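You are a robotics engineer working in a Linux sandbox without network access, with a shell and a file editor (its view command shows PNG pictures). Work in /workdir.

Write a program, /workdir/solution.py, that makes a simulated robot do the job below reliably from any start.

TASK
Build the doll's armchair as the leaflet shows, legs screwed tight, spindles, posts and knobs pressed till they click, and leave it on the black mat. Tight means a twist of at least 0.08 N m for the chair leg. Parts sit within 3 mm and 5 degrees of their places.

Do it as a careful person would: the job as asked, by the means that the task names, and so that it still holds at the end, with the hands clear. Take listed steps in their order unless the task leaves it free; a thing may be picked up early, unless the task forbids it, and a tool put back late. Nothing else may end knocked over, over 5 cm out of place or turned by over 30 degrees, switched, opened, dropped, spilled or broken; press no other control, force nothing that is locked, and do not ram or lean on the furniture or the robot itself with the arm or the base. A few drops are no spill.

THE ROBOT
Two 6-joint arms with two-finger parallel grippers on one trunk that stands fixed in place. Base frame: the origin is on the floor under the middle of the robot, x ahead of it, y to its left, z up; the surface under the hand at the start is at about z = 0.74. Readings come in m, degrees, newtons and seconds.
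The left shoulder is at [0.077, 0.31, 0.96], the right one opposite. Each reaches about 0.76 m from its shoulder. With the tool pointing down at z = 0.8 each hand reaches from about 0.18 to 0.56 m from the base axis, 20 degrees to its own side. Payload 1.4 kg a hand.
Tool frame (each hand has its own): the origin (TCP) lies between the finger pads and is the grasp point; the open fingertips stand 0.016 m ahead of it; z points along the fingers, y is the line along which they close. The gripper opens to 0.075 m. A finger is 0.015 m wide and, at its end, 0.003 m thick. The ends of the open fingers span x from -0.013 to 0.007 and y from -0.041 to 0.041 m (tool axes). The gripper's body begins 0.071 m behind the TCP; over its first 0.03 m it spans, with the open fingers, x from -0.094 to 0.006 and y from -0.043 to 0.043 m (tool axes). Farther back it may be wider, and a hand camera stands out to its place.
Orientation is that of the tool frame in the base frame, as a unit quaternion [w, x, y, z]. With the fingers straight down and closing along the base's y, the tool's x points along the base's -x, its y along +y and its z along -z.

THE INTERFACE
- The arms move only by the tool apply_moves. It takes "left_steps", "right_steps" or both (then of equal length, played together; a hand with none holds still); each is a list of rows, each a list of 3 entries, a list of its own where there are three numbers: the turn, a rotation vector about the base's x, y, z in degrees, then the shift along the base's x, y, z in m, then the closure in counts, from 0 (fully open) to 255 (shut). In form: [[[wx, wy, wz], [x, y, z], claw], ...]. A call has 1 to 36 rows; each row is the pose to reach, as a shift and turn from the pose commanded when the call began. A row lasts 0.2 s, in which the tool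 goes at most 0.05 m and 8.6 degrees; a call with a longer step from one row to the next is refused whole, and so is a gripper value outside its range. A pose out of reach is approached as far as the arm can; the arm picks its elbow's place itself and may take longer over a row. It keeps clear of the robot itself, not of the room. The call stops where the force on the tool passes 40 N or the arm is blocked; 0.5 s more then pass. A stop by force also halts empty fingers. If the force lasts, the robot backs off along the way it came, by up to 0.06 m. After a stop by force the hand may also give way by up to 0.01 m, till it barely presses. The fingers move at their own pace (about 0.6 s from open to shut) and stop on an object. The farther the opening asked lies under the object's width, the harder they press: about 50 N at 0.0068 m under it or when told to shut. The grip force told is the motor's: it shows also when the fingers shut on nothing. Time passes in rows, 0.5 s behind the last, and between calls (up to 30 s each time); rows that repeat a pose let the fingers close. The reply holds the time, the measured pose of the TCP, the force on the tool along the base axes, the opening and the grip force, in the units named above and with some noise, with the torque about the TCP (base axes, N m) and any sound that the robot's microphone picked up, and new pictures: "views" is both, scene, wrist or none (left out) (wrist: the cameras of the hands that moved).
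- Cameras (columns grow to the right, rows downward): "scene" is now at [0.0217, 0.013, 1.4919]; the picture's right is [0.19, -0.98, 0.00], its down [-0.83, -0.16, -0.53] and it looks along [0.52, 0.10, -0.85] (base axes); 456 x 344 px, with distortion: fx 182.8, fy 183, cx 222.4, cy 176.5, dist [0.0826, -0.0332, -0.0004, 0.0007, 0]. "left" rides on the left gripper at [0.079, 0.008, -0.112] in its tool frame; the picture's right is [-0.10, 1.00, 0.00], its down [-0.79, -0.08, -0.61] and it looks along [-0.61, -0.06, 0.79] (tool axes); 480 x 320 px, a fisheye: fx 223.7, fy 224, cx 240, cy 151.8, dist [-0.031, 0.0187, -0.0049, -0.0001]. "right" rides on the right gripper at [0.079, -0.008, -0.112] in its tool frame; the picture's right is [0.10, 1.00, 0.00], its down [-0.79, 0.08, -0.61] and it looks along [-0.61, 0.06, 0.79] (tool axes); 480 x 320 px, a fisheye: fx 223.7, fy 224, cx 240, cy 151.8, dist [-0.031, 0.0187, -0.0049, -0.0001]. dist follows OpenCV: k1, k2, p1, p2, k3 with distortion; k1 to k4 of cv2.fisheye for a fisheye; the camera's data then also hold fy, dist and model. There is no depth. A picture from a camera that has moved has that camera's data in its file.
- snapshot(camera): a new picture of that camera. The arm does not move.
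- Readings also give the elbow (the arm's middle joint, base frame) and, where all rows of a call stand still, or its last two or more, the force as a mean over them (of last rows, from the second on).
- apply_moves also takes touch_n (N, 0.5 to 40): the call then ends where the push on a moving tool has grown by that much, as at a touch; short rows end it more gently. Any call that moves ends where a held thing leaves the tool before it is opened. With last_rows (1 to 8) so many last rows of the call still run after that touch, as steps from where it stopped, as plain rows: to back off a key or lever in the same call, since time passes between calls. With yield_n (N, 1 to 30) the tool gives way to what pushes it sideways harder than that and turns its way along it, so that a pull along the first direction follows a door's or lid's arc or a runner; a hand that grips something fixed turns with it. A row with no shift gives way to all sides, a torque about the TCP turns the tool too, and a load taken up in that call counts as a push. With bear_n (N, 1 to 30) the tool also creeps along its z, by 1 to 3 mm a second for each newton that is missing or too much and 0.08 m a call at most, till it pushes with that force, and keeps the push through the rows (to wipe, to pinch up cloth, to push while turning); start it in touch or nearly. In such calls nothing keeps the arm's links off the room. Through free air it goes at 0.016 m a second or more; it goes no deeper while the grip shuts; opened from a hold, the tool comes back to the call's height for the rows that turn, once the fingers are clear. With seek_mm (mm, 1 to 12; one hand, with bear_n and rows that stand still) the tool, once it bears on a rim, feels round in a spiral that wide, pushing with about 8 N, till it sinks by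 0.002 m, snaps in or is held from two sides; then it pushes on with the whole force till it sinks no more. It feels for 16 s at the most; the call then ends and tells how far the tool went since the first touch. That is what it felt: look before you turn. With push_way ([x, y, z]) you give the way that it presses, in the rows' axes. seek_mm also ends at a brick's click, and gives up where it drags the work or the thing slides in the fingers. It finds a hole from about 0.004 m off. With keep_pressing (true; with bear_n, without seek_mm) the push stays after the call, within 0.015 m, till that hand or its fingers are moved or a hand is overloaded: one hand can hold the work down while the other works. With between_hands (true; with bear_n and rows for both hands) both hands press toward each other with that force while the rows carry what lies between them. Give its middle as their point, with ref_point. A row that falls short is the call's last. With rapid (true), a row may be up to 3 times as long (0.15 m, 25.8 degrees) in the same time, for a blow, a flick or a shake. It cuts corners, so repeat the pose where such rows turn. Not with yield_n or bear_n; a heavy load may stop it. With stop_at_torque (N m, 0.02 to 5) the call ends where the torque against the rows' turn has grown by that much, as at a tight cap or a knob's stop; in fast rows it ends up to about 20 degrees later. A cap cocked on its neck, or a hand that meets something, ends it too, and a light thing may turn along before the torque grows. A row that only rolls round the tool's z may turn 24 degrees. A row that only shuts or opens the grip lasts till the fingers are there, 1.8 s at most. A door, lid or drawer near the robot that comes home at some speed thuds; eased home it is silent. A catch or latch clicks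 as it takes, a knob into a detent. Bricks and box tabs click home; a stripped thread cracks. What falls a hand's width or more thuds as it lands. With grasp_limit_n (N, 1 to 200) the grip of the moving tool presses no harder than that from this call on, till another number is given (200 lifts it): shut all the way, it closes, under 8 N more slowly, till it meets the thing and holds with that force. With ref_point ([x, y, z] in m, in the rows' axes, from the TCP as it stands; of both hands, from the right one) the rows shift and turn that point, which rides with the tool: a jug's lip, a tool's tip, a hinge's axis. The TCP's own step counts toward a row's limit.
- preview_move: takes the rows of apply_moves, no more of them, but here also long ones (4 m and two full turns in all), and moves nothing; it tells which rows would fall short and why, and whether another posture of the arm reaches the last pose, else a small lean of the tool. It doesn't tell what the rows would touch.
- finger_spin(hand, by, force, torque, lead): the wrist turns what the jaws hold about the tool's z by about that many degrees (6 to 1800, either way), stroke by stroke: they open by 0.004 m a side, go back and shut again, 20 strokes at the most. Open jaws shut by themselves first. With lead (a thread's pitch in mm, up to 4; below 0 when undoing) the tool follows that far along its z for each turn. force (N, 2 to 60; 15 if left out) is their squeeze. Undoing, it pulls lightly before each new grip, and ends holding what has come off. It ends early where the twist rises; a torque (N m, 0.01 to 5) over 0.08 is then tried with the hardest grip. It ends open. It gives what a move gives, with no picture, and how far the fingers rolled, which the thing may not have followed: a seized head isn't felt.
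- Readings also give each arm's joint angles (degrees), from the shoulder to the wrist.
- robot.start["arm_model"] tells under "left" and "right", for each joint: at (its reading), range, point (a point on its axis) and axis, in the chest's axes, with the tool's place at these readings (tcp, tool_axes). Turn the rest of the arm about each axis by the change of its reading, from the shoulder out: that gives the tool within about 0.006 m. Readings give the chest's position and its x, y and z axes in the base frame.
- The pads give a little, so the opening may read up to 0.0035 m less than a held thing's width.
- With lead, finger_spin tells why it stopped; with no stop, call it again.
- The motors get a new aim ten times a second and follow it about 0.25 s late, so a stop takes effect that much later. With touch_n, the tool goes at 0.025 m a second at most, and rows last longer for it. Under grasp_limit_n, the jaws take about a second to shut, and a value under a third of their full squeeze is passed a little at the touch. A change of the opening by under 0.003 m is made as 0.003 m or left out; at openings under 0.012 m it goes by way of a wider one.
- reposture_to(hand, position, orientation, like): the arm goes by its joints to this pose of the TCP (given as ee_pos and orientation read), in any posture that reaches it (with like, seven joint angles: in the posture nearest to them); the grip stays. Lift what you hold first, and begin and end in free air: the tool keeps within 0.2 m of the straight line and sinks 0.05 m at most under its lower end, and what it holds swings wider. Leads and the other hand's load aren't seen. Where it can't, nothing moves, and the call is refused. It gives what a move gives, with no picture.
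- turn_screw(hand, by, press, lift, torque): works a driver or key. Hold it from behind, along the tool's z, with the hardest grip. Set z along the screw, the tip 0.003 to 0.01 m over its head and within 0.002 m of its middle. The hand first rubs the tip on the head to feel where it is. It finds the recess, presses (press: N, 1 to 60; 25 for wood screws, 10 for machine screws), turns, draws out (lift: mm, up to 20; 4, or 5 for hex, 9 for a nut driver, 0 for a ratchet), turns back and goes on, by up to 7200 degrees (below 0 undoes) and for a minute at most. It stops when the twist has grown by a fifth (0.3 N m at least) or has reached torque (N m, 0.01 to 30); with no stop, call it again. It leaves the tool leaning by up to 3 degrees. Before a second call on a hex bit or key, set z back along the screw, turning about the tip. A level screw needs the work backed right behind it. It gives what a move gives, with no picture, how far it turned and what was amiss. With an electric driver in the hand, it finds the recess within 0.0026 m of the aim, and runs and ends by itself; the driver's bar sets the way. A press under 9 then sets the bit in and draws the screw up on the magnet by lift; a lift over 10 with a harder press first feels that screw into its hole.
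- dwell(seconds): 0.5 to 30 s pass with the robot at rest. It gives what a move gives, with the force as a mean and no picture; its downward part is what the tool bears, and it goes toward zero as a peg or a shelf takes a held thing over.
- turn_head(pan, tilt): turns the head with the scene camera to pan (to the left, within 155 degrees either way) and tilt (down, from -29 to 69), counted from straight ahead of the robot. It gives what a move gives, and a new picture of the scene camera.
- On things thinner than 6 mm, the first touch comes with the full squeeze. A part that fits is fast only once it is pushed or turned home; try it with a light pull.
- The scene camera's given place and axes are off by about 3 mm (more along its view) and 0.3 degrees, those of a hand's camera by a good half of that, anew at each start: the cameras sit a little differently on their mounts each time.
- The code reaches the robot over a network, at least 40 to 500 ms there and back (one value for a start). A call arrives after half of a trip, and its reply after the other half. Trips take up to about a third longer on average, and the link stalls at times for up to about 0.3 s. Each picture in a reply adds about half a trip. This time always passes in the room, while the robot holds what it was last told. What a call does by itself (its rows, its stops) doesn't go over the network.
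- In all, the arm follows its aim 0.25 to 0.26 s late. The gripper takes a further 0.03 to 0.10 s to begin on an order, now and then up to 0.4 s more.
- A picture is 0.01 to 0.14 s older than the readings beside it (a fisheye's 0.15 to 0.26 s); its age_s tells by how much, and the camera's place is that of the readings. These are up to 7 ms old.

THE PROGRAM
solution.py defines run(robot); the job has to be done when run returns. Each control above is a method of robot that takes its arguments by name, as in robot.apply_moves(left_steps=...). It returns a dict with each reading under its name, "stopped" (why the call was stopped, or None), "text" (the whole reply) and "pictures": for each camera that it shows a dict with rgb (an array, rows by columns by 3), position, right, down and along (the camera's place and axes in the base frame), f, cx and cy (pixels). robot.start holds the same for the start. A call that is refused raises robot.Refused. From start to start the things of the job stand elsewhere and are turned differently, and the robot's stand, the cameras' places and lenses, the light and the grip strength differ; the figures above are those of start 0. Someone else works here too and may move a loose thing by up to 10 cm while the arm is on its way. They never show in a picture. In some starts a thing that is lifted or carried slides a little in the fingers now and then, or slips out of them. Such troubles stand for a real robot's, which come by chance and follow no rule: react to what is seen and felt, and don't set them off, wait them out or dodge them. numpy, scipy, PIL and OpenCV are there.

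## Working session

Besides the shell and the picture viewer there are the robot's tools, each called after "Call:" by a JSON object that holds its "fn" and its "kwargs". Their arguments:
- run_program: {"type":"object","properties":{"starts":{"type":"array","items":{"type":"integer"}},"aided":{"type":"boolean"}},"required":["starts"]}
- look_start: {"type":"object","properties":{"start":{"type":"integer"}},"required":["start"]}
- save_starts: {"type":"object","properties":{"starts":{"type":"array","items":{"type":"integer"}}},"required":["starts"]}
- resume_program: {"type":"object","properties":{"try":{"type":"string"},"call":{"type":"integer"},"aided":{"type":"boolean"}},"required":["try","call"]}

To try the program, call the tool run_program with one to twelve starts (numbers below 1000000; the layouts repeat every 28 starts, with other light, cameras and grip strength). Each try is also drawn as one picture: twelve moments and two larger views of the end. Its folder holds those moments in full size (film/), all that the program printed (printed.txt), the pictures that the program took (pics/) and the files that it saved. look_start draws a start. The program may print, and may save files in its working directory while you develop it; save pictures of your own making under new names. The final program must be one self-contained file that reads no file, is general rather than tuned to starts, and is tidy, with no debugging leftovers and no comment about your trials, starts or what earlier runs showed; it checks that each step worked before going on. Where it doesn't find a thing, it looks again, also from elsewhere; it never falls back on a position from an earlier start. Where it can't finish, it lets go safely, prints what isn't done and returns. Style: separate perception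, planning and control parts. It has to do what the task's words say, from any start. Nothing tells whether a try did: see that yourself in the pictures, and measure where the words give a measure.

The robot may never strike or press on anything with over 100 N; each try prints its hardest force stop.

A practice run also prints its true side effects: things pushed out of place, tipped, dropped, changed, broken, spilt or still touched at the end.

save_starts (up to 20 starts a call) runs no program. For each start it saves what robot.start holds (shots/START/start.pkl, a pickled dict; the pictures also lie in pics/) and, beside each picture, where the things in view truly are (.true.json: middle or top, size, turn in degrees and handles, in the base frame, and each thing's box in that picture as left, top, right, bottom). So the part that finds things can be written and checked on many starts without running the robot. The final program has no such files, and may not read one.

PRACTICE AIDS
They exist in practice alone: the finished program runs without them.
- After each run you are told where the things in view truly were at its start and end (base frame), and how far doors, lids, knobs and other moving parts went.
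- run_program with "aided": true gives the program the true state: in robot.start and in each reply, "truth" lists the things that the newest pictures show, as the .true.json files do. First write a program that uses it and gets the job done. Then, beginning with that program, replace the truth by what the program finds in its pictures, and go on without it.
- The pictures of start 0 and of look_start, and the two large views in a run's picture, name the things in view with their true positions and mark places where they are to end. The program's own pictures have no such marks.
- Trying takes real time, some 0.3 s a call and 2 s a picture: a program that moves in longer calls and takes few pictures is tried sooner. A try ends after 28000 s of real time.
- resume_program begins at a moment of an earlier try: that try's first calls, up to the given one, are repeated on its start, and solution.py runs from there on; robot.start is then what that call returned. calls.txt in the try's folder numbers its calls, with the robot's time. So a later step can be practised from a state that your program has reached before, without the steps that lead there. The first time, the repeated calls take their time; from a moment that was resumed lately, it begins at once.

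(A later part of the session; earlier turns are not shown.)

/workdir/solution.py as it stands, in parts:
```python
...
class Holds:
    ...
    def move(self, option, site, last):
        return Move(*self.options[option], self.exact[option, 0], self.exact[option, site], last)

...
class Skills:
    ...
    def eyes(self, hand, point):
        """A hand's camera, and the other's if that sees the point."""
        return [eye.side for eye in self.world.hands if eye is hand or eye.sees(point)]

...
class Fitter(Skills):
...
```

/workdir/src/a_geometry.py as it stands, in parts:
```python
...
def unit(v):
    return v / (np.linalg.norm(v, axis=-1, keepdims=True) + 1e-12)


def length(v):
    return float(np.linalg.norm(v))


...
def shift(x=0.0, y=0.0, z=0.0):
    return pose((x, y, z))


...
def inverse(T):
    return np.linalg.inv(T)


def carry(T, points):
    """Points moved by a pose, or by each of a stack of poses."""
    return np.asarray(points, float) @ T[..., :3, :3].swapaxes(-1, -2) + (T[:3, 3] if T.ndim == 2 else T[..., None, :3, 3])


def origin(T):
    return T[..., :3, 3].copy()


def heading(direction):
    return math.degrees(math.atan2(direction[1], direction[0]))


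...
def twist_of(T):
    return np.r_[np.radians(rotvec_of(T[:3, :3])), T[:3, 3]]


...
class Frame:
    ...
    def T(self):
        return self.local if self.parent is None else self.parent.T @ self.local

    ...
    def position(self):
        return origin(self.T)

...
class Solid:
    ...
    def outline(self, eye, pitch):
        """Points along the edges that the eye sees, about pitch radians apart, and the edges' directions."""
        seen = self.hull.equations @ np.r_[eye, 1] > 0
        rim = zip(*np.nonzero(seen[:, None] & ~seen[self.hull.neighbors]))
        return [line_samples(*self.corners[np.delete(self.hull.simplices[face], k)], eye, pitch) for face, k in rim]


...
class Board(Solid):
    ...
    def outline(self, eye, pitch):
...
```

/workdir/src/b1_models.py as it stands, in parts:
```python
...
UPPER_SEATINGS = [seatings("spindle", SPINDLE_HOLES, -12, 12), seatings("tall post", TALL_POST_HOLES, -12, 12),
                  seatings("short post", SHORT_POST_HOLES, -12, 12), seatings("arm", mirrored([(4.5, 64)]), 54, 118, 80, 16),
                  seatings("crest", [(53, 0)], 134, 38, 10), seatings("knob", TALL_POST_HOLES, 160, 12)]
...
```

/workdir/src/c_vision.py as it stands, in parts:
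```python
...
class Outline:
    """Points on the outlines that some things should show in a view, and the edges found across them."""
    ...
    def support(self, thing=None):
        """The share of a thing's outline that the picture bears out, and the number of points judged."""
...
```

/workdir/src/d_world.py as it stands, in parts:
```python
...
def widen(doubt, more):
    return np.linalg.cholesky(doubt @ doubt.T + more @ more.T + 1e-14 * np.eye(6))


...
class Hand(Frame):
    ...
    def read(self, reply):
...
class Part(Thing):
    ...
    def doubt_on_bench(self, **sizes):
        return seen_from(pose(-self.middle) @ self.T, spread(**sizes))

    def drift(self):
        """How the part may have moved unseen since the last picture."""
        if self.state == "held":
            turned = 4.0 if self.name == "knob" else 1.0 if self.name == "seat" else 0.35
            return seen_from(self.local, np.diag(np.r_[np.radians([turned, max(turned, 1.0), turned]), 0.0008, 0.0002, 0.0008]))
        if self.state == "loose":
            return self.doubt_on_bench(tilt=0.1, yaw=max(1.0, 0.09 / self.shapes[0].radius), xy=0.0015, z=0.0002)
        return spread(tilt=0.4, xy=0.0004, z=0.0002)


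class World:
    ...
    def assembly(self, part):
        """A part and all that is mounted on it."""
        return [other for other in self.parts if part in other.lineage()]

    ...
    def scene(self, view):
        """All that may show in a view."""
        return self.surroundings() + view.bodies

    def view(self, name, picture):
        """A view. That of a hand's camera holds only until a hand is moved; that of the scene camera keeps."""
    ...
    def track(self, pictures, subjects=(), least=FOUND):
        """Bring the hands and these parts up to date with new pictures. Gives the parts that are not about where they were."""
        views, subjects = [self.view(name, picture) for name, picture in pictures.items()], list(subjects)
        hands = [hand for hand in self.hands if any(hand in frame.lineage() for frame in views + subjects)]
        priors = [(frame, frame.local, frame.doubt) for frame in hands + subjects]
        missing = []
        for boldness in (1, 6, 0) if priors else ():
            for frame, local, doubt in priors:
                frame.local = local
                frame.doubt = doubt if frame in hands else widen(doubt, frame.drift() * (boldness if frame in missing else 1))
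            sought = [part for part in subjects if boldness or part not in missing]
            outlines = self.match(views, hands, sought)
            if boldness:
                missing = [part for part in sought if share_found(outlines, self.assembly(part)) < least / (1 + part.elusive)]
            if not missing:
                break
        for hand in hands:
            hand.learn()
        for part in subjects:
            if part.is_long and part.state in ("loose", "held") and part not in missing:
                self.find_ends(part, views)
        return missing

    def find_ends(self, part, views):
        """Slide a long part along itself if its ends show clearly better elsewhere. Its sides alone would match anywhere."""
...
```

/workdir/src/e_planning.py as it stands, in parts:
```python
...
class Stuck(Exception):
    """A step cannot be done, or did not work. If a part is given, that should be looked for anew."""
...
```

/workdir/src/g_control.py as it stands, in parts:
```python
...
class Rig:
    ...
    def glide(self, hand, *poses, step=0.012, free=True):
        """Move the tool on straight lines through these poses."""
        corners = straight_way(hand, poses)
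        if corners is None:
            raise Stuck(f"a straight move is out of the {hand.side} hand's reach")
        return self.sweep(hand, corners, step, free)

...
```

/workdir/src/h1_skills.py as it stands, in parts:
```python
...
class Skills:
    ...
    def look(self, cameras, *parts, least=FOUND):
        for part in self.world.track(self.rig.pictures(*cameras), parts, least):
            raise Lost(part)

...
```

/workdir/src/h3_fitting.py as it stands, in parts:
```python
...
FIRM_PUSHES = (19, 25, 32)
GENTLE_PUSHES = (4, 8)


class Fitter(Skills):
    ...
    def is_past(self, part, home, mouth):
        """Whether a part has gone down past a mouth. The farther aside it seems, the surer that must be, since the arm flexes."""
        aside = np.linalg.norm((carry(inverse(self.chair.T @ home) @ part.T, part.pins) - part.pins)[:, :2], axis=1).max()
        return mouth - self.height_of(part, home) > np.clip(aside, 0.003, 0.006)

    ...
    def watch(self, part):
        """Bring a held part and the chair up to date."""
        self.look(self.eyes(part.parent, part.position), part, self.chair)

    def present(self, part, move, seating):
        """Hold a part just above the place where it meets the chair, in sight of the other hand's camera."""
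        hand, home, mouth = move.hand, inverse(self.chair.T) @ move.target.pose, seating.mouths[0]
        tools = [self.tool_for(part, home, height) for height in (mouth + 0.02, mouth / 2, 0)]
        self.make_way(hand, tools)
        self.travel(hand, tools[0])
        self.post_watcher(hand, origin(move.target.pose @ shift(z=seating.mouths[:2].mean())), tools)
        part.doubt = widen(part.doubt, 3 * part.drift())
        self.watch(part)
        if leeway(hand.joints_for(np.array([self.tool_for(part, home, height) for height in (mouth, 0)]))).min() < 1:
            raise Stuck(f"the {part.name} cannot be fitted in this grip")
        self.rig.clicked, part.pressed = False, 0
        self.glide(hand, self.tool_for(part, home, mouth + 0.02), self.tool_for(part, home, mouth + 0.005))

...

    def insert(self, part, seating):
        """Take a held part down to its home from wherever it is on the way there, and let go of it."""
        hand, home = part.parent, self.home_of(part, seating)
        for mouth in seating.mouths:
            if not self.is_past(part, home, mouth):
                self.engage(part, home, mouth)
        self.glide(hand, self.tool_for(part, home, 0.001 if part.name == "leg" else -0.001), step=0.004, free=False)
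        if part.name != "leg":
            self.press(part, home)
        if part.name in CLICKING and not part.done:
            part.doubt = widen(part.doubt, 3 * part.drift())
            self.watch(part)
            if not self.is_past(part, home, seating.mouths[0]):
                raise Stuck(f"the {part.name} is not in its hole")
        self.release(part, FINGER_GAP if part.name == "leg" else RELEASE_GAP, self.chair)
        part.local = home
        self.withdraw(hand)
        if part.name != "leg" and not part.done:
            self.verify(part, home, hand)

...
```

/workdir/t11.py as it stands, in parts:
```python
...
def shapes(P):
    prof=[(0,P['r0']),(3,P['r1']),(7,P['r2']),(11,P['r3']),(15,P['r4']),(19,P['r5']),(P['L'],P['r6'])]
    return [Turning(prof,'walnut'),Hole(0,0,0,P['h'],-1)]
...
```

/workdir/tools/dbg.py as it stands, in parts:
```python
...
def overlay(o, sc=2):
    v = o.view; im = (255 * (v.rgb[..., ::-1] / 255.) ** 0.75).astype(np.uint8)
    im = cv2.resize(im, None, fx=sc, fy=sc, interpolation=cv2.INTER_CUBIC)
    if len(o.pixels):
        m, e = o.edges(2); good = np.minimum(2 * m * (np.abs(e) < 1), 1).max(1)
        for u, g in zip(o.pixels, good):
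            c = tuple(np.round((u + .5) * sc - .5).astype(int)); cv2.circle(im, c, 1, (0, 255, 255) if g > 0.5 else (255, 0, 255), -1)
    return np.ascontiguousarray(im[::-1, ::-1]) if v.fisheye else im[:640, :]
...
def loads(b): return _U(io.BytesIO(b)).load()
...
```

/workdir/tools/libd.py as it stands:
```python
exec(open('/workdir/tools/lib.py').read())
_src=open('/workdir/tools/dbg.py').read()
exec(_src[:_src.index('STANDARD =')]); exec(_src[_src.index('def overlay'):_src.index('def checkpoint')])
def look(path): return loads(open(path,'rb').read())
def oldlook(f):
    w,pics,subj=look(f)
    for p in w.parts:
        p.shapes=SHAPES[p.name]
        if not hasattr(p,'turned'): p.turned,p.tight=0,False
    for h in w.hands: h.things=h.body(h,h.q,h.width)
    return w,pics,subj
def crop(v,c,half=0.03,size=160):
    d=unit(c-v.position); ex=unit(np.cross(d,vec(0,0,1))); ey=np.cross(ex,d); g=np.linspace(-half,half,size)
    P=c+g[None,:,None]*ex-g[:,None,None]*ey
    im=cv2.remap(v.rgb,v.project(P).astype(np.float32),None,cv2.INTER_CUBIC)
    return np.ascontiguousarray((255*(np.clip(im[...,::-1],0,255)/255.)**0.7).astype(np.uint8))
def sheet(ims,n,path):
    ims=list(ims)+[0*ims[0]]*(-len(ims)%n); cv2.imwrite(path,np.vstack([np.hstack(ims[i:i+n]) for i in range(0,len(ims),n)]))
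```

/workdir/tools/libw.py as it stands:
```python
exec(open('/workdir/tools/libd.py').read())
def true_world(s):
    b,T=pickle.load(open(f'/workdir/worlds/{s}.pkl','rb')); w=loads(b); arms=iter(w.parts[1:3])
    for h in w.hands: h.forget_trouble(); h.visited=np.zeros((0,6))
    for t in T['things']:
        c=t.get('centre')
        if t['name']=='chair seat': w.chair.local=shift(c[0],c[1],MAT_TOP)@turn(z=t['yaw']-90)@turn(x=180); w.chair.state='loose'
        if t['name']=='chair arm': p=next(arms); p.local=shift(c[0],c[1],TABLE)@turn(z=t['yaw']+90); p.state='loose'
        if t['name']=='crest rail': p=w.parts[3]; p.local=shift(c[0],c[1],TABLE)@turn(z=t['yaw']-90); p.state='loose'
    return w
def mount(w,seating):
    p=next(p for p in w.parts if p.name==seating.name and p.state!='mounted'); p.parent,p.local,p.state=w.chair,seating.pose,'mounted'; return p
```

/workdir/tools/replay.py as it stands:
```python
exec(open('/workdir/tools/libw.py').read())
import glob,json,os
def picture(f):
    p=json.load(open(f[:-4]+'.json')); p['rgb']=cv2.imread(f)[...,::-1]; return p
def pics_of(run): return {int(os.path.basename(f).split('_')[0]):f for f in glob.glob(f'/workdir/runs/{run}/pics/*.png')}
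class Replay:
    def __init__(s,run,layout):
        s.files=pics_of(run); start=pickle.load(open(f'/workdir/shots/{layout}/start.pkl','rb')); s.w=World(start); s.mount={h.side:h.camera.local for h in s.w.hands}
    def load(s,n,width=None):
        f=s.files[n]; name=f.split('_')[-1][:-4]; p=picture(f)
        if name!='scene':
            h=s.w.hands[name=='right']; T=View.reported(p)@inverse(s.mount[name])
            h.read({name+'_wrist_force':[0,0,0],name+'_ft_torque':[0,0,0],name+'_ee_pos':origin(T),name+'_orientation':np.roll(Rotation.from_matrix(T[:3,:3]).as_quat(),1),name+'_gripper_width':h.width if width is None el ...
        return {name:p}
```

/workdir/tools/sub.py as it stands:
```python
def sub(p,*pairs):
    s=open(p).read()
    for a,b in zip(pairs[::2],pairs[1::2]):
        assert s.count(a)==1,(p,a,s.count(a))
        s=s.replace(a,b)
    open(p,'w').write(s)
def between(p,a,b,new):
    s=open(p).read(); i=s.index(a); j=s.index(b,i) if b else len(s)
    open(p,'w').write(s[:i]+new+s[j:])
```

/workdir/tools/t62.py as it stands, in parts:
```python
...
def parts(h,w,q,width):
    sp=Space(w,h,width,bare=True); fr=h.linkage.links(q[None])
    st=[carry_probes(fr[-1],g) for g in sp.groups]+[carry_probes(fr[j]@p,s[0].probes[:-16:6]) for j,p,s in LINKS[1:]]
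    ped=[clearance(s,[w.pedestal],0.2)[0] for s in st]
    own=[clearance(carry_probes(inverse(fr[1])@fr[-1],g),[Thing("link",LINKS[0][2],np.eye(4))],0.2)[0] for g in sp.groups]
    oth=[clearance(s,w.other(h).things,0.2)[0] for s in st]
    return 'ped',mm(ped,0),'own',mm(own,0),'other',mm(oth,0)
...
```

```bash
cd /workdir; export OMP_NUM_THREADS=1; sed -n 109,260p src/c_vision.py; cat > tools/t114.py <<'E'
exec(open('/workdir/tools/replay.py').read())
R=Replay('024_start180',12)
ims=[]
for loose in (0,1):
  R.w,R.mount=loads(open('/tmp/w180b.pkl','rb').read()); w=R.w; L,Rt=w.hands; k=w.parts[4]
  seat=max(UPPER_SEATINGS[5],key=lambda s:origin(w.chair.T@s.pose)[0])
  for n in (873,875,883,888,896,908):
    pics=R.load(n,0.0185)
    for rep in range(1+2*loose):
        if loose: w.chair.doubt=w.chair.doubt_on_bench(tilt=.3,yaw=3,xy=.008,z=.002)
        m=w.track(pics,[k,w.chair])
    v=w.view('left',pics['left']); s=(inverse(w.chair.T)[:3,:3])@unit((k.position-v.position)*(1,1,0)); o=carry(inverse(w.chair.T@seat.pose),k.position)*1000
    print(loose,n,o.round(1),'along',round(o@s,1),'chair',w.chair.position.round(4),round(heading(w.chair.T[:3,0]),1),'knob dist',round(1000*length(k.position-v.position),1))
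    if n in (875,896,908): ims.append(overlay(Outline(v,w.assembly(w.chair)+[k],w.scene(v)))[280:,340:])
cv2.imwrite('view/a.png',np.vstack([np.hstack(ims[i:i+3]) for i in (0,3)]))
E
python3 tools/t114.py
```

```text
class Outline:
    """Points on the outlines that some things should show in a view, and the edges found across them."""

    STEP = 0.5

    def __init__(self, view, things, scene, pitch=4.0):
        self.view, self.things = view, things
        points, tangents, owners, creased = [np.zeros((0, 3))], [np.zeros((0, 3))], [np.zeros(0, int)], [np.zeros(0, bool)]
        for index, thing in enumerate(things):
            T = thing.T
            eye = carry(inverse(T), view.position)
            for shape in thing.shapes:
                for p, t in shape.outline(eye, pitch / view.focal[0]):
                    points.append(carry(T, p))
                    tangents.append(t @ T[:3, :3].T)
                    owners.append(np.full(len(p), index))
                    creased.append(np.full(len(p), isinstance(shape, Board)))
        on = view.shows(view.project(np.concatenate(points)))
        points, tangents, owners, creased = (np.concatenate(values)[on] for values in (points, tangents, owners, creased))
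        pixels = view.project(points)
        along = unit(view.project(points + 1e-4 * tangents) - pixels)
        normals = along[:, ::-1] * (1, -1)
        depth = np.linalg.norm(points - view.position, axis=1)
        sides = [cast(view.position, view.rays(pixels + side * normals), scene) for side in (-2.0, 2.0)]
        slack = 0.004 + 0.03 * depth
        near, far = np.minimum(sides[0][0], sides[1][0]), np.maximum(sides[0][0], sides[1][0])
        contrast = (sides[1][1] - sides[0][1])[:, :2]
        seam = ~creased & (far < depth + slack) & (contrast == 0).all(1)
        on = (near > depth - 3 * slack) & (far > depth - slack) & ~seam
        self.points, self.owners, self.pixels = points[on], owners[on], pixels[on]
        self.along, self.normals = along[on], normals[on]
        self.contrast = contrast[on]

    def jacobian(self, frames):
        """How far each point moves across its edge, in pixels, for a twist of each frame."""
        moved = [self.view.project(self.points + 1e-5 * axis) - self.pixels for axis in np.eye(3)]
        gradient = np.stack([(m * self.normals).sum(1) for m in moved], 1) / 1e-5
        blocks = []
        for frame in frames:
            T = frame.T
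            moves = vec([frame in thing.lineage() for thing in self.things])[self.owners] - (frame in self.view.lineage())
            block = np.c_[np.cross(self.points - origin(T), gradient) @ T[:3, :3], gradient @ T[:3, :3]]
            blocks.append(block * moves[:, None])
        return blocks

    def edges(self, reach):
        """For offsets across each point: how well an edge there suits it, and that edge's exact offset."""
        offsets = np.arange(-reach - 2, reach + 2 + self.STEP, self.STEP)
        if not len(self.pixels):
            return np.zeros((0, len(offsets) - 8)), np.zeros((0, len(offsets) - 8))
        line = self.pixels[:, None] + offsets[:, None] * self.normals[:, None]
        strips = [self.view.colours(line + k * self.along[:, None]) for k in (-1.2, 0, 1.2)]
        profile = np.mean(strips, 0)
        brightness = (profile[:, 8:] + profile[:, :-8]).mean(-1) / 2
        slope = np.linalg.norm(profile[:, 2:] - profile[:, :-2], axis=-1)
        before, here, after = slope[:, 2:-4], slope[:, 3:-3], slope[:, 4:-2]
        peak = (here > before) & (here >= after)
        exact = offsets[4:-4] + self.STEP * np.where(peak, (after - before) / (2 * (2 * here - before - after) + 1e-6), 0)
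        askew = np.linalg.norm(strips[2] - strips[0], axis=-1)[:, 4:-4] / 2.4
        strength = np.maximum(here - 0.7 * askew - 1.5, 0) / (2.5 + 0.04 * brightness)
        hue = tint(profile)[..., :2]
        misfit = np.linalg.norm(hue[:, 8:] - hue[:, :-8] - self.contrast[:, None], axis=-1)
        allowed = 0.1 + 0.4 * np.linalg.norm(self.contrast, axis=-1, keepdims=True) + 0.1 * ~self.contrast.any(-1, keepdims=True)
        suits = np.nan_to_num(0.1 + 0.9 * np.exp(-0.5 * (misfit / allowed) ** 2), nan=0.6)
        return peak * self.view.shows(line[:, 4:-4], 1) * suits * strength ** 2 / (1 + strength ** 2), exact

    def support(self, thing=None):
        """The share of a thing's outline that the picture bears out, and the number of points judged."""
        on = np.ones(len(self.points), bool) if thing is None else self.owners == self.things.index(thing)
        if not on.any():
            return 0.0, 0
        merit, exact = self.edges(2)
        return float(np.minimum(2 * merit * (np.abs(exact) < 1.0), 1).max(1)[on].mean()), int(on.sum())


def share_found(outlines, things):
    """The share of these things' outlines that some pictures bear out."""
    shares, counts = vec([outline.support(thing) for outline in outlines for thing in things]).T
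    return shares @ counts / (counts.sum() + 2)


def best_offsets(J, mean, merit, exact, reach, trials):
    """The unknowns x, with prior N(mean, I), for which the offsets J x meet the most edges."""
    rows = np.arange(len(J))
    starts = [np.zeros(len(mean))]
    width = 1.5
    if trials:
        width = max(1.5, reach / 7)
        field = gaussian_filter1d(maximum_filter1d(merit, int(2 * width) | 1, axis=1), 2 * width, axis=1)
        guesses = mean + np.random.default_rng(0).standard_normal((trials, len(mean))) * 1.2
        some = rows[::1 + len(rows) // 500]
        cells = np.clip((guesses @ J[some].T + reach) / Outline.STEP + 0.5, 0, field.shape[1] - 1).astype(int)
        starts += list(guesses[np.argsort(-field[some, cells].sum(1))[:7]])
    order = np.argsort(-merit, axis=1)[:, :6]
    merit, exact = merit[rows[:, None], order], exact[rows[:, None], order]
    results = []
    for x in starts:
        for sigma in np.geomspace(width * 1.3, 0.55, 9 if trials else 5):
            weight = merit * np.exp(-0.5 * ((exact - (J @ x)[:, None]) / sigma) ** 2)
            score = np.log1p(weight.sum(1) / 0.15).sum()
            weight /= weight.sum(1, keepdims=True) + 0.15
            noise = max(EDGE_NOISE, sigma) ** 2
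            information = J.T @ (J * weight.sum(1)[:, None]) / noise
            x = np.linalg.solve(information + np.eye(len(x)), J.T @ (weight * exact).sum(1) / noise + mean)
        results.append((0.3 * score - 0.5 * length(x - mean) ** 2, x, information))
    return max(results, key=lambda result: result[0])[1:]


def fit(frames, sightings, rounds=3):
    """Adjust uncertain frames so that outlines meet edges. A sighting is (view, things to match, things that hide)."""
    priors = [frame.local for frame in frames]
    roots = [frame.doubt for frame in frames]
    state = np.zeros(6 * len(frames))
    for attempt in range(rounds):
        outlines = [Outline(*sighting) for sighting in sightings]
        J = np.vstack([np.hstack([block @ root for block, root in zip(outline.jacobian(frames), roots)])
                       for outline in outlines])
        if not len(J):
            return outlines
        wide = float(np.clip(3 * np.percentile(np.linalg.norm(J, axis=1), 80), 4, 30))
        reach = int(wide if attempt == 0 else 4 if attempt == rounds - 1 else max(4, wide / 3))
        merit, exact = map(np.vstack, zip(*[outline.edges(reach) for outline in outlines]))
        step, information = best_offsets(J, -state, merit, exact, reach, 1500 if attempt == 0 and reach > 4 else 0)
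        state += step
        for i, frame in enumerate(frames):
            frame.local = priors[i] @ pose_of(roots[i] @ state[6 * i:6 * i + 6])
    covariance = np.linalg.inv(information + np.eye(len(state)))
    for i, frame in enumerate(frames):
        frame.doubt = roots[i] @ np.linalg.cholesky(covariance[6 * i:6 * i + 6, 6 * i:6 * i + 6])
    return [Outline(*sighting) for sighting in sightings]


class Evidence:
    """Where a view shows a shape's material, unexplained by the known scene: +1 there, -1 where not, 0 where it cannot tell."""

    def __init__(self, view, scene, shape, highest):
        self.view, self.stride = view, 2 if view.fisheye else 1
        pixels = np.stack(np.meshgrid(*[np.arange(0, size, self.stride) for size in view.size]), -1)
        ranges, expected = np.full(pixels.shape[:2], np.inf), np.full(pixels.shape[:2] + (3,), np.nan)
        rays, on = view.rays(pixels), view.shows(pixels)
        on &= rays[..., 2] < -0.1
        ranges[on], expected[on] = cast(view.position, rays[on], scene)
        seen = tint(view.smooth[::self.stride, ::self.stride])
        known = np.isfinite(expected[..., 0])
        seen -= np.median((seen - expected)[known], 0) if known.any() else 0
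        expected, near = np.nan_to_num(expected), np.ones((3, 3), np.uint8)
        expected = np.clip(seen, cv2.erode(expected, near), cv2.dilate(expected, near))
        pixels_across = np.median(np.ptp(shape.probes[:, :3], axis=0)) * view.focal[0] / ranges
        towards = (TINTS[shape.material] - expected) * np.clip(pixels_across / 6.5, 0.55, 1)[..., None]
        apart = np.linalg.norm(towards, axis=-1)
        share = ((seen - expected) * towards).sum(-1) / (apart ** 2 + 1e-6)
        astray = np.linalg.norm(seen - expected - np.clip(share, 0, 1.5)[..., None] * towards, axis=-1)
0 873 [ 6.3  6.8 31.5] along 9.1 chair [0.4318 0.1352 0.8592] -45.3 knob dist 151.3
0 875 [-0.1  2.7 14.8] along 2.2 chair [0.4321 0.1353 0.8594] -45.6 knob dist 150.9
0 883 [ 0.8  1.5 14.2] along 1.7 chair [0.4325 0.1352 0.8592] -45.5 knob dist 150.6
0 888 [ 0.4  0.9 14.2] along 0.9 chair [0.4333 0.1349 0.8588] -45.8 knob dist 150.5
0 896 [ 0.9  1.6 14. ] along 1.7 chair [0.4341 0.1354 0.8589] -46.4 knob dist 150.8
0 908 [-5.7 -3.9  2.9] along -6.3 chair [0.4363 0.137  0.8592] -48.0 knob dist 151.0
1 873 [ 6.9  6.9 31.5] along 9.4 chair [0.4329 0.1346 0.8588] -45.1 knob dist 151.9
1 875 [ 0.   2.5 14.8] along 2.0 chair [0.4317 0.1346 0.8608] -45.4 knob dist 150.8
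1 883 [ 0.6  0.8 14.3] along 0.9 chair [0.4319 0.1341 0.8609] -45.4 knob dist 149.9
1 888 [-0.2  0.3 14.3] along 0.0 chair [0.4325 0.1341 0.8606] -45.6 knob dist 149.7
1 896 [ 0.9  1.6 14. ] along 1.7 chair [0.4331 0.135  0.8606] -46.2 knob dist 150.9
1 908 [-6.5 -4.7  3. ] along -7.4 chair [0.4361 0.138  0.8615] -47.9 knob dist 150.0
```

View /workdir/view/a.png

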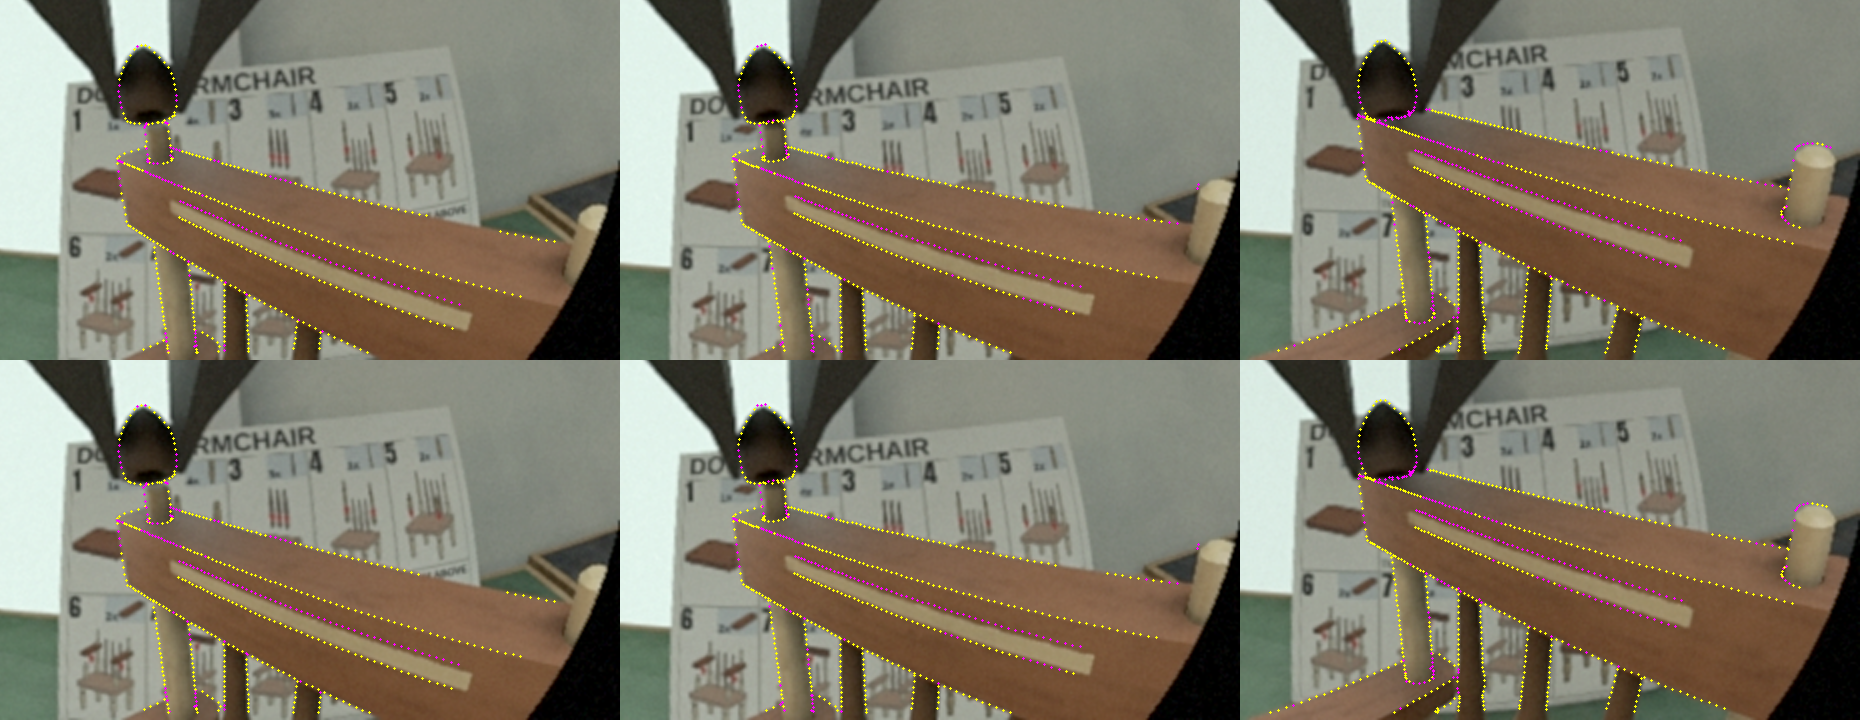

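```bash
cd /workdir; export OMP_NUM_THREADS=1; ls -d runs/02[012]_*/look | wc -l; cat > tools/t115.py <<'E'
exec(open('/workdir/tools/libw.py').read())
import glob,sys
for d in sorted(glob.glob('/workdir/runs/02[12]_start*'))[int(sys.argv[1])::2]:
    seq=[]
    for f in sorted(glob.glob(d+'/look/*.pkl'))[-32:]:
        try: w,pics,subj=look(f)
        except Exception as e: continue
        ks=[p for p in subj if p.name=='knob' and p.state=='held']
        if not ks or w.chair not in subj: seq.append(None); continue
        first=not seq or seq[-1] is None; seq.append(f)
        if not first: continue
        k=ks[0]; h=k.parent; prior=k.local; sight=unit(carry(k.local,(0,0,0.01))-origin(h.camera.local)); out=[]
        for names in ([h.side],list(pics)):
            w,pics,subj=look(f); k=next(p for p in subj if p.name=='knob'); h=k.parent
            for _ in range(2): w.track({n:pics[n] for n in names},subj)
            n=[Outline(w.view(m,pics[m]),[k],w.scene(w.view(m,pics[m]))).support() for m in names]
            out.append('%5.1f %s'%(1000*(carry(k.local,(0,0,0.01))-carry(prior,(0,0,0.01)))@sight,['%.1f/%d'%x for x in n]))
        print(d[-12:],f[-8:-4],h.side,len(pics),'lean %4.0f'%twist_of(k.grip.pose)[1].__mul__(57.3),*out,flush=True)
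E
(python3 tools/t115.py 0 > /tmp/a0.txt 2>&1 &  python3 tools/t115.py 1 > /tmp/a1.txt 2>&1; wait); cat /tmp/a0.txt /tmp/a1.txt; grep -h -i -c "not home" runs/02[012]_*/printed.txt | tr '\n' ' '
```

```text
36
021_start112 0786 left 2 lean  120  -0.5 ['0.8/41']   0.4 ['0.8/41', '0.9/28']
021_start112 0822 left 2 lean   90  -2.5 ['0.6/62']  -0.3 ['0.6/61', '0.9/30']
021_start115 0843 right 2 lean  105  -0.3 ['0.6/43']   3.0 ['0.8/29', '0.7/60']
021_start115 0867 left 2 lean   90   0.7 ['0.5/59']   1.6 ['0.6/59', '0.8/30']
021_start120 0815 left 2 lean   90  -0.9 ['0.6/59']  -1.9 ['0.6/59', '0.8/30']
021_start120 0842 left 2 lean   90   0.2 ['0.7/59']  -0.7 ['0.7/59', '0.7/24']
021_start122 0761 left 2 lean   90   0.4 ['0.5/61']  -0.4 ['0.5/62', '0.9/29']
021_start122 0788 left 2 lean   90   0.7 ['0.7/61']   0.2 ['0.6/61', '0.9/25']
021_start124 0811 left 1 lean   90  -0.3 ['0.8/61']  -0.3 ['0.8/61']
021_start124 0832 left 2 lean   90  -1.6 ['0.7/60']   0.1 ['0.7/61', '0.9/30']
022_start129 0783 left 2 lean   90  -0.3 ['0.6/62']  -1.7 ['0.5/63', '0.9/31']
022_start129 0809 left 2 lean  120   1.0 ['0.8/41']  -0.1 ['0.8/43', '0.9/16']
022_start131 0719 right 2 lean  105   2.6 ['0.7/42']   2.9 ['0.9/32', '0.7/60']
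022_start131 0747 left 2 lean  105   0.8 ['0.7/43']   1.3 ['0.6/61', '0.9/30']
022_start133 0760 left 1 lean  120   2.8 ['0.9/41']   2.8 ['0.9/41']
022_start133 0825 right 2 lean  105   2.6 ['0.7/42']   2.5 ['0.8/29', '0.6/42']
022_start135 0861 left 1 lean   90   1.8 ['0.8/60']   1.8 ['0.8/60']
022_start135 0884 left 2 lean -105   0.8 ['0.9/41']   0.3 ['0.9/41', '0.6/14']
022_start138 0779 left 2 lean -120   1.8 ['0.9/33']   0.8 ['0.8/34', '0.7/31']
022_start138 0805 left 2 lean   90   1.6 ['0.7/62']   0.1 ['0.6/64', '0.9/29']
022_start153 0784 left 2 lean   90   2.5 ['0.7/60']  -0.1 ['0.7/60', '0.8/30']
022_start153 0810 left 2 lean   90   0.2 ['0.9/61']  -0.5 ['0.8/61', '0.9/24']
021_start113 0764 left 2 lean   90  -2.1 ['0.7/60']  -1.1 ['0.7/60', '1.0/29']
021_start113 0790 left 2 lean   90   3.6 ['0.6/60']  -0.1 ['0.5/60', '0.8/30']
021_start118 0707 left 1 lean   90   0.4 ['0.7/62']   0.4 ['0.7/62']
021_start118 0732 left 2 lean  120   1.0 ['0.8/41']   0.2 ['0.8/43', '0.9/28']
021_start121 0785 left 1 lean  120  -0.8 ['0.9/43']  -0.8 ['0.9/43']
021_start121 0807 left 2 lean   90  -0.1 ['0.6/62']   0.8 ['0.6/62', '0.9/29']
021_start123 0785 left 2 lean   90   3.6 ['0.7/60']   0.4 ['0.6/60', '0.7/30']
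021_start123 0826 left 2 lean  120   2.2 ['0.7/41']   1.6 ['0.7/41', '0.7/28']
021_start128 0848 left 2 lean  120   0.1 ['0.8/42']   0.6 ['0.8/41', '0.8/29']
021_start128 0892 left 2 lean   90   0.0 ['0.6/60']   1.6 ['0.6/60', '0.9/30']
022_start130 0858 left 2 lean   90  -1.9 ['0.8/60']  -0.3 ['0.8/59', '0.9/30']
022_start130 0900 left 2 lean  120   1.8 ['0.9/42']   0.4 ['0.8/42', '1.0/28']
022_start132 0838 left 1 lean   90   1.7 ['0.8/61']   1.7 ['0.8/61']
022_start132 0863 left 2 lean -120   0.8 ['0.7/33']  -0.2 ['0.8/27', '0.9/28']
022_start134 0754 left 2 lean  120   1.5 ['0.8/41']   0.7 ['0.8/43', '1.0/29']
022_start134 0777 left 2 lean  120   1.3 ['0.8/42']  -0.1 ['0.8/42', '0.9/29']
022_start136 0819 left 2 lean   90   0.3 ['0.6/60']  -1.0 ['0.6/59', '0.9/30']
022_start136 0844 left 2 lean  120   1.5 ['0.8/42']   1.0 ['0.8/42', '0.9/28']
022_start139 0832 right 2 lean  105  -0.1 ['0.7/43']   1.7 ['0.9/29', '0.6/61']
022_start139 0876 left 2 lean   90   4.4 ['0.7/60']   4.5 ['0.7/60', '0.0/0']
022_start155 0735 left 2 lean   90   1.4 ['0.8/59']   0.3 ['0.8/60', '0.9/12']
022_start155 0760 left 2 lean   90  -0.6 ['0.6/61']   0.9 ['0.6/61', '0.9/30']
0 2 0 0 0 2 0 0 0 0 0 0 0 0 0 0 0 0 0 0 0 0 0 0 0 0 0 0 0 0 4 0 0 0 0 0 
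```

```bash
cd /workdir; export OMP_NUM_THREADS=1; cat > /tmp/e1.py <<'E'
exec(open('/workdir/tools/sub.py').read())
sub('src/d_world.py',
'''        for part in subjects:
            if part.is_long and part.state in ("loose", "held") and part not in missing:
                self.find_ends(part, views)
        return missing
''',
'''        for part, before, _ in priors[len(hands):]:
            if part in missing:
                continue
            if part.is_long and part.state in ("loose", "held"):
                self.find_ends(part, views)
            elif (part.name, part.state) == ("knob", "held") and sum(outline.support(part)[1] > 10 for outline in outlines) < 2:
                part.keep_range(before)
        return missing
''',
'''    def drift(self):
        """How the part may have moved unseen since the last picture."""
''',
'''    def keep_range(self, before):
        """Put a held part back to its earlier distance from the hand's camera. One picture hardly tells how far off a small thing is."""
        eye, middle = origin(self.parent.camera.local), self.shapes[0].centre
        sight = carry(self.local, middle) - eye
        self.local = shift(*unit(sight) * length(carry(before, middle) - eye) - sight) @ self.local

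    def drift(self):
        """How the part may have moved unseen since the last picture."""
''')
sub('src/h3_fitting.py',
'''GENTLE_PUSHES = (4, 8)
''','''GENTLE_PUSHES = (4, 8)
KNOB_BESIDE_POST = 0.012
''',
'''    def insert(self, part, seating):
''',
'''    def check_entered(self, part, home, mouth):
        """Make sure by sight that a part which has not clicked has gone in, or else lift it off.

        A knob may have slid down beside its post. Then it touches that, which tells how it truly sits in the hand.
        """
        hand, part.doubt = part.parent, widen(part.doubt, 3 * part.drift())
        self.watch(part)
        aside = (part.position - origin(self.chair.T @ home)) * (1, 1, 0)
        if part.name == "knob" and length(aside) > KNOB_BESIDE_POST / 2:
            part.local = inverse(hand.T) @ shift(*unit(aside) * max(KNOB_BESIDE_POST - length(aside), 0)) @ part.T
        elif self.is_past(part, home, mouth):
            return
        self.glide(hand, shift(z=mouth + 0.015) @ hand.T, step=0.006, free=False)
        raise Stuck(f"the {part.name} has missed its place")

    def insert(self, part, seating):
''',
'''            part.doubt = widen(part.doubt, 3 * part.drift())
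            self.watch(part)
            if not self.is_past(part, home, seating.mouths[0]):
                raise Stuck(f"the {part.name} is not in its hole")
''',
'''            self.check_entered(part, home, seating.mouths[0])
''')
E
python3 /tmp/e1.py; diff -r src bak/src_run24 | grep -c '^[<>]'; cat tools/lib.py | head -5; python3 tools/t111.py | tail -7 | cut -c1-190; grep -n "^def unit" -A4 src/a_geometry.py; grep -n "^def shift" -A3 src/a_geometry.py; ls tools/*.py | tr '\n' ' '; cat tools/dbg.py | sed -n 1,200p
```

```text
35
import pickle,time,glob,sys,os,json
for f in sorted(glob.glob('/workdir/src/*.py')): exec(compile(open(f).read(),f,'exec'))
exec(open('/workdir/tools/draw.py').read())
np.set_printoptions(precision=4, suppress=True, linewidth=200)
def hand_pose(r,h): return pose(r[h+'_ee_pos'],Rotation.from_quat(np.roll(r[h+'_orientation'],-1)).as_matrix())
873 [] before [ 0.5  2.2 27.7] after [ 3.5  3.1 31.3] tilt 13.6 chair [0.4316 0.1353 0.8593] -45.3 sight [ 0.57  0.82 -0.02] inhand r[  2.22 -14.43  -1.66] t[ 1.   0.2 -0.1]
875 [] before [-2.1  0.3 16.7] after [-2.5 -0.7 15.6] tilt 0.9 chair [0.432  0.1354 0.8594] -45.6 sight [ 0.52  0.82 -0.24] inhand r[  2.16 -14.14  -1.43] t[ 0.8  0.3 -0.2]
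883 [] before [-1.7 -1.4 15. ] after [-1.6 -1.8 15. ] tilt 1.1 chair [0.4325 0.1353 0.8592] -45.6 sight [ 0.53  0.82 -0.24] inhand r[  2.03 -12.86  -0.87] t[ 0.6  0.3 -0.3]
888 [] before [-0.9 -2.4 13.6] after [-2.8 -2.9 14.7] tilt 3.9 chair [0.4333 0.135  0.8589] -45.8 sight [ 0.53  0.82 -0.23] inhand r[ 1.01 -9.43 -0.31] t[ 0.3  0.3 -0.4]
896 [] before [-1.7 -1.7 14.4] after [-1.9 -2.  14.5] tilt 1.6 chair [0.4341 0.1354 0.8589] -46.4 sight [ 0.53  0.82 -0.2 ] inhand r[  2.08 -12.59  -0.27] t[ 0.5  0.4 -0.4]
908 [] before [-5.5 -6.8  3.6] after [-8.  -8.6  3.4] tilt 5.5 chair [0.4363 0.137  0.8592] -48.0 sight [ 0.5   0.83 -0.26] inhand r[  4.22 -10.18  -2.83] t[-0.7  0.4 -1.1]
(640, 960, 3)
35:def unit(v):
36-    return v / (np.linalg.norm(v, axis=-1, keepdims=True) + 1e-12)
37-
38-
39-def length(v):
64:def shift(x=0.0, y=0.0, z=0.0):
65-    return pose((x, y, z))
66-
67-
tools/base.py tools/crop.py tools/ctl.py tools/dbg.py tools/draw.py tools/kin0.py tools/lay.py tools/lib.py tools/libd.py tools/libw.py tools/mc.py tools/mkworlds.py tools/mock.py tools/mont.py tools/peak.py tools/plot.py tools/replay.py tools/sheet2.py tools/sub.py tools/t100.py tools/t101.py tools/t102.py tools/t110.py tools/t111.py tools/t112.py tools/t113.py tools/t114.py tools/t115.py tools/t30.py tools/t31.py tools/t32.py tools/t33.py tools/t34.py tools/t35.py tools/t36.py tools/t37.py tools/t38.py tools/t39.py tools/t40.py tools/t41.py tools/t42.py tools/t43.py tools/t44.py tools/t45.py tools/t46.py tools/t47.py tools/t50.py tools/t51.py tools/t52.py tools/t53.py tools/t54.py tools/t55.py tools/t60.py tools/t61.py tools/t62.py tools/t63.py tools/t64.py tools/t65.py tools/t66.py tools/t67.py tools/t68.py tools/t69.py tools/t70.py tools/t71.py tools/t72.py tools/t73.py tools/t74.py tools/t75.py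 tools/t76.py tools/t77.py tools/t78.py tools/t79.py tools/t80.py tools/t81.py tools/t82.py tools/t83.py tools/t84.py tools/t85.py tools/t86.py tools/t90.py tools/t91.py tools/t92.py tools/t93.py tools/t94.py tools/t95.py tools/t96.py tools/t97.py tools/t98.py tools/t99.py tools/zoom2.py 
# ---------------------------------------------------------------- development hooks
import pickle, time, io, base64, os, sys, traceback
np.set_printoptions(precision=4, suppress=True, linewidth=220)
DBG = dict(n=0, t0=time.time(), log=[], looks=0, t=0.0)
def mm(v, d=1): return (np.asarray(v) * 1e3).round(d)
def tw(T): t = twist_of(T); return f"r{np.degrees(t[:3]).round(2)} t{mm(t[3:])}"
def say(*a): print(f"[{DBG['n']} {DBG['t']:.0f}s w{time.time()-DBG['t0']:.0f}]", *a, flush=True)
def read_forces(self, reply, plain=Hand.read):
    plain(self, reply)
    self.force = vec(reply.get(self.side + "_mean force", reply[self.side + "_wrist_force"])); self.torque = vec(reply[self.side + "_ft_torque"])
Hand.read = read_forces
STANDARD = ('time_s', 'left_', 'right_', 'chest', 'head pan', 'left joints', 'right joints')
_call = Rig.call
def call(self, control, **kw):
    DBG['n'] += 1
    r = _call(self, control, **kw)
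    DBG['t'] = r.get('time_s', DBG['t']); DBG['reply'] = r
    extra = [l for l in r['text'].split('\n') if l and not l.startswith(STANDARD + ('stops so far',)) and control != 'snapshot']
    if extra: say(control, ' | '.join(extra))
    if control != 'snapshot':
        DBG['log'].append((DBG['n'], control, kw, {k: v for k, v in r.items() if k not in ('pictures', 'text')},
            {h.side: (s.aim.copy(), h.q.copy(), s.load(h.q), s.sure) for h, s in self.servos.items()}))
    return r
Rig.call = call
def overlay(o, sc=2):
    v = o.view; im = (255 * (v.rgb[..., ::-1] / 255.) ** 0.75).astype(np.uint8)
    im = cv2.resize(im, None, fx=sc, fy=sc, interpolation=cv2.INTER_CUBIC)
    if len(o.pixels):
        m, e = o.edges(2); good = np.minimum(2 * m * (np.abs(e) < 1), 1).max(1)
        for u, g in zip(o.pixels, good):
            c = tuple(np.round((u + .5) * sc - .5).astype(int)); cv2.circle(im, c, 1, (0, 255, 255) if g > 0.5 else (255, 0, 255), -1)
    return np.ascontiguousarray(im[::-1, ::-1]) if v.fisheye else im[:640, :]
class _P(pickle.Pickler):
    def persistent_id(s, o):
        if isinstance(o, list) and id(o) in _SH: return ('shapes', _SH[id(o)])
        if isinstance(o, type) and globals().get(o.__name__) is o and o.__module__ == Frame.__module__: return ('class', o.__name__)
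        if o is DBG.get('robot') and o is not None: return ('robot', '')
class _U(pickle.Unpickler):
    def persistent_load(s, p): return _SHN[p[1]] if p[0] == 'shapes' else globals()[p[1]] if p[0] == 'class' else DBG.get('robot')
_SHN = dict(SHAPES, MAT=MAT, BENCH=BENCH, BORDER=BENCH_BORDER, LEAFLET=LEAFLET, PEDESTAL=PEDESTAL, F1=FINGERS[1], F2=FINGERS[-1], HOUSING=HOUSING, CAMERA=CAMERA, **{f'L{i}': l[2] for i, l in enumerate(LINKS)})
_SH = {id(v): k for k, v in _SHN.items()}
def dumps(o): f = io.BytesIO(); _P(f).dump(o); return f.getvalue()
def loads(b): return _U(io.BytesIO(b)).load()
def checkpoint(o, label):
    os.makedirs('ck', exist_ok=True); open(f"ck/{DBG['n']:04d}.pkl", 'wb').write(dumps((DBG['n'], o))); say('CHECKPOINT', label)
_track = World.track; _match = World.match
def match(self, views, hands, subjects):
    fr = hands + subjects; before = [f.local for f in fr]
    outs = _match(self, views, hands, subjects); DBG['outs'] = outs
    say('look', ' '.join('%.2f/%d' % o.support() for o in outs), *[f"| {getattr(f,'name',None) or f.side[0]} {'%.2f' % share_found(outs, self.assembly(f)) if f in subjects else ''} {tw(inverse(b)@f.local)}" for f, b in zip(fr, before)])
    return outs
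def track(self, pictures, subjects=(), *a, **k):
    os.makedirs('look', exist_ok=True); name = f"look/{DBG['n']:04d}"
    open(name + '.pkl', 'wb').write(dumps((self, pictures, subjects)))
    r = _track(self, pictures, subjects, *a, **k)
    if DBG.get('outs'): cv2.imwrite(name + '.jpg', np.hstack([overlay(o) for o in DBG['outs']]))
    return r
World.track = track; World.match = match
def status(rig, h, T=None):
    s = rig.servos[h]
    say(h.side, origin(h.T).round(4), 'q', h.q.round(0), 'lag', (s.aim - h.q - s.load(h.q)).round(1), 'F', h.force.round(1), 'M', h.torque, 'w', mm(h.width), '' if T is None else f"miss {mm(origin(h.T)-origin(T))} {rotvec_of(h.T[:3,:3]@T[:3,:3].T).round(1)}")
def develop(robot, fresh, body):
    DBG['robot'] = robot
    try:
        if STATE:
            DBG['n'], o = loads(base64.b64decode(STATE))
        else:
            o = fresh(robot)
        body(o)
    except Exception:
        traceback.print_exc(file=sys.stdout)
    finally:
        pickle.dump(DBG['log'], open('log.pkl', 'wb')); say('END')
```

```bash
cd /workdir; cat src/*.py > solution.py; cat >> solution.py <<'E'


_pw, _present, _ce, _engage, _scrub, SEEN = Skills.post_watcher, Fitter.present, Fitter.check_entered, Fitter.engage, Fitter.scrub, []
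def post_watcher(self, hand, point, tools):
    if not (hand.held and hand.held.name == "knob"): _pw(self, hand, point, tools)
def present(self, part, move, seating):
    if part.name == "knob" and part not in SEEN:
        SEEN.append(part)
        if len(SEEN) == 2:
            part.local = shift(*0.008 * unit(carry(part.local, part.shapes[0].centre) - origin(move.hand.camera.local))) @ part.local
            print("FORCED depth error")
    _present(self, part, move, seating)
def rel(self, part, home): return (1000 * carry(inverse(self.chair.T @ home), part.position)).round(1)
def check_entered(self, part, home, mouth):
    print("no click", part.name, rel(self, part, home))
    try: _ce(self, part, home, mouth)
    finally: print(" then", rel(self, part, home))
def engage(self, part, home, mouth):
    _engage(self, part, home, mouth)
    if part.name == "knob": print("engaged", rel(self, part, home), self.eyes(part.parent, part.position))
def scrub(self, part, home, mouth):
    if part.name == "knob": print("scrub", rel(self, part, home))
    _scrub(self, part, home, mouth)
Skills.post_watcher, Fitter.present, Fitter.check_entered, Fitter.engage, Fitter.scrub = post_watcher, present, check_entered, engage, scrub
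E
python3 -m py_compile solution.py
```

```text
(no output)
```

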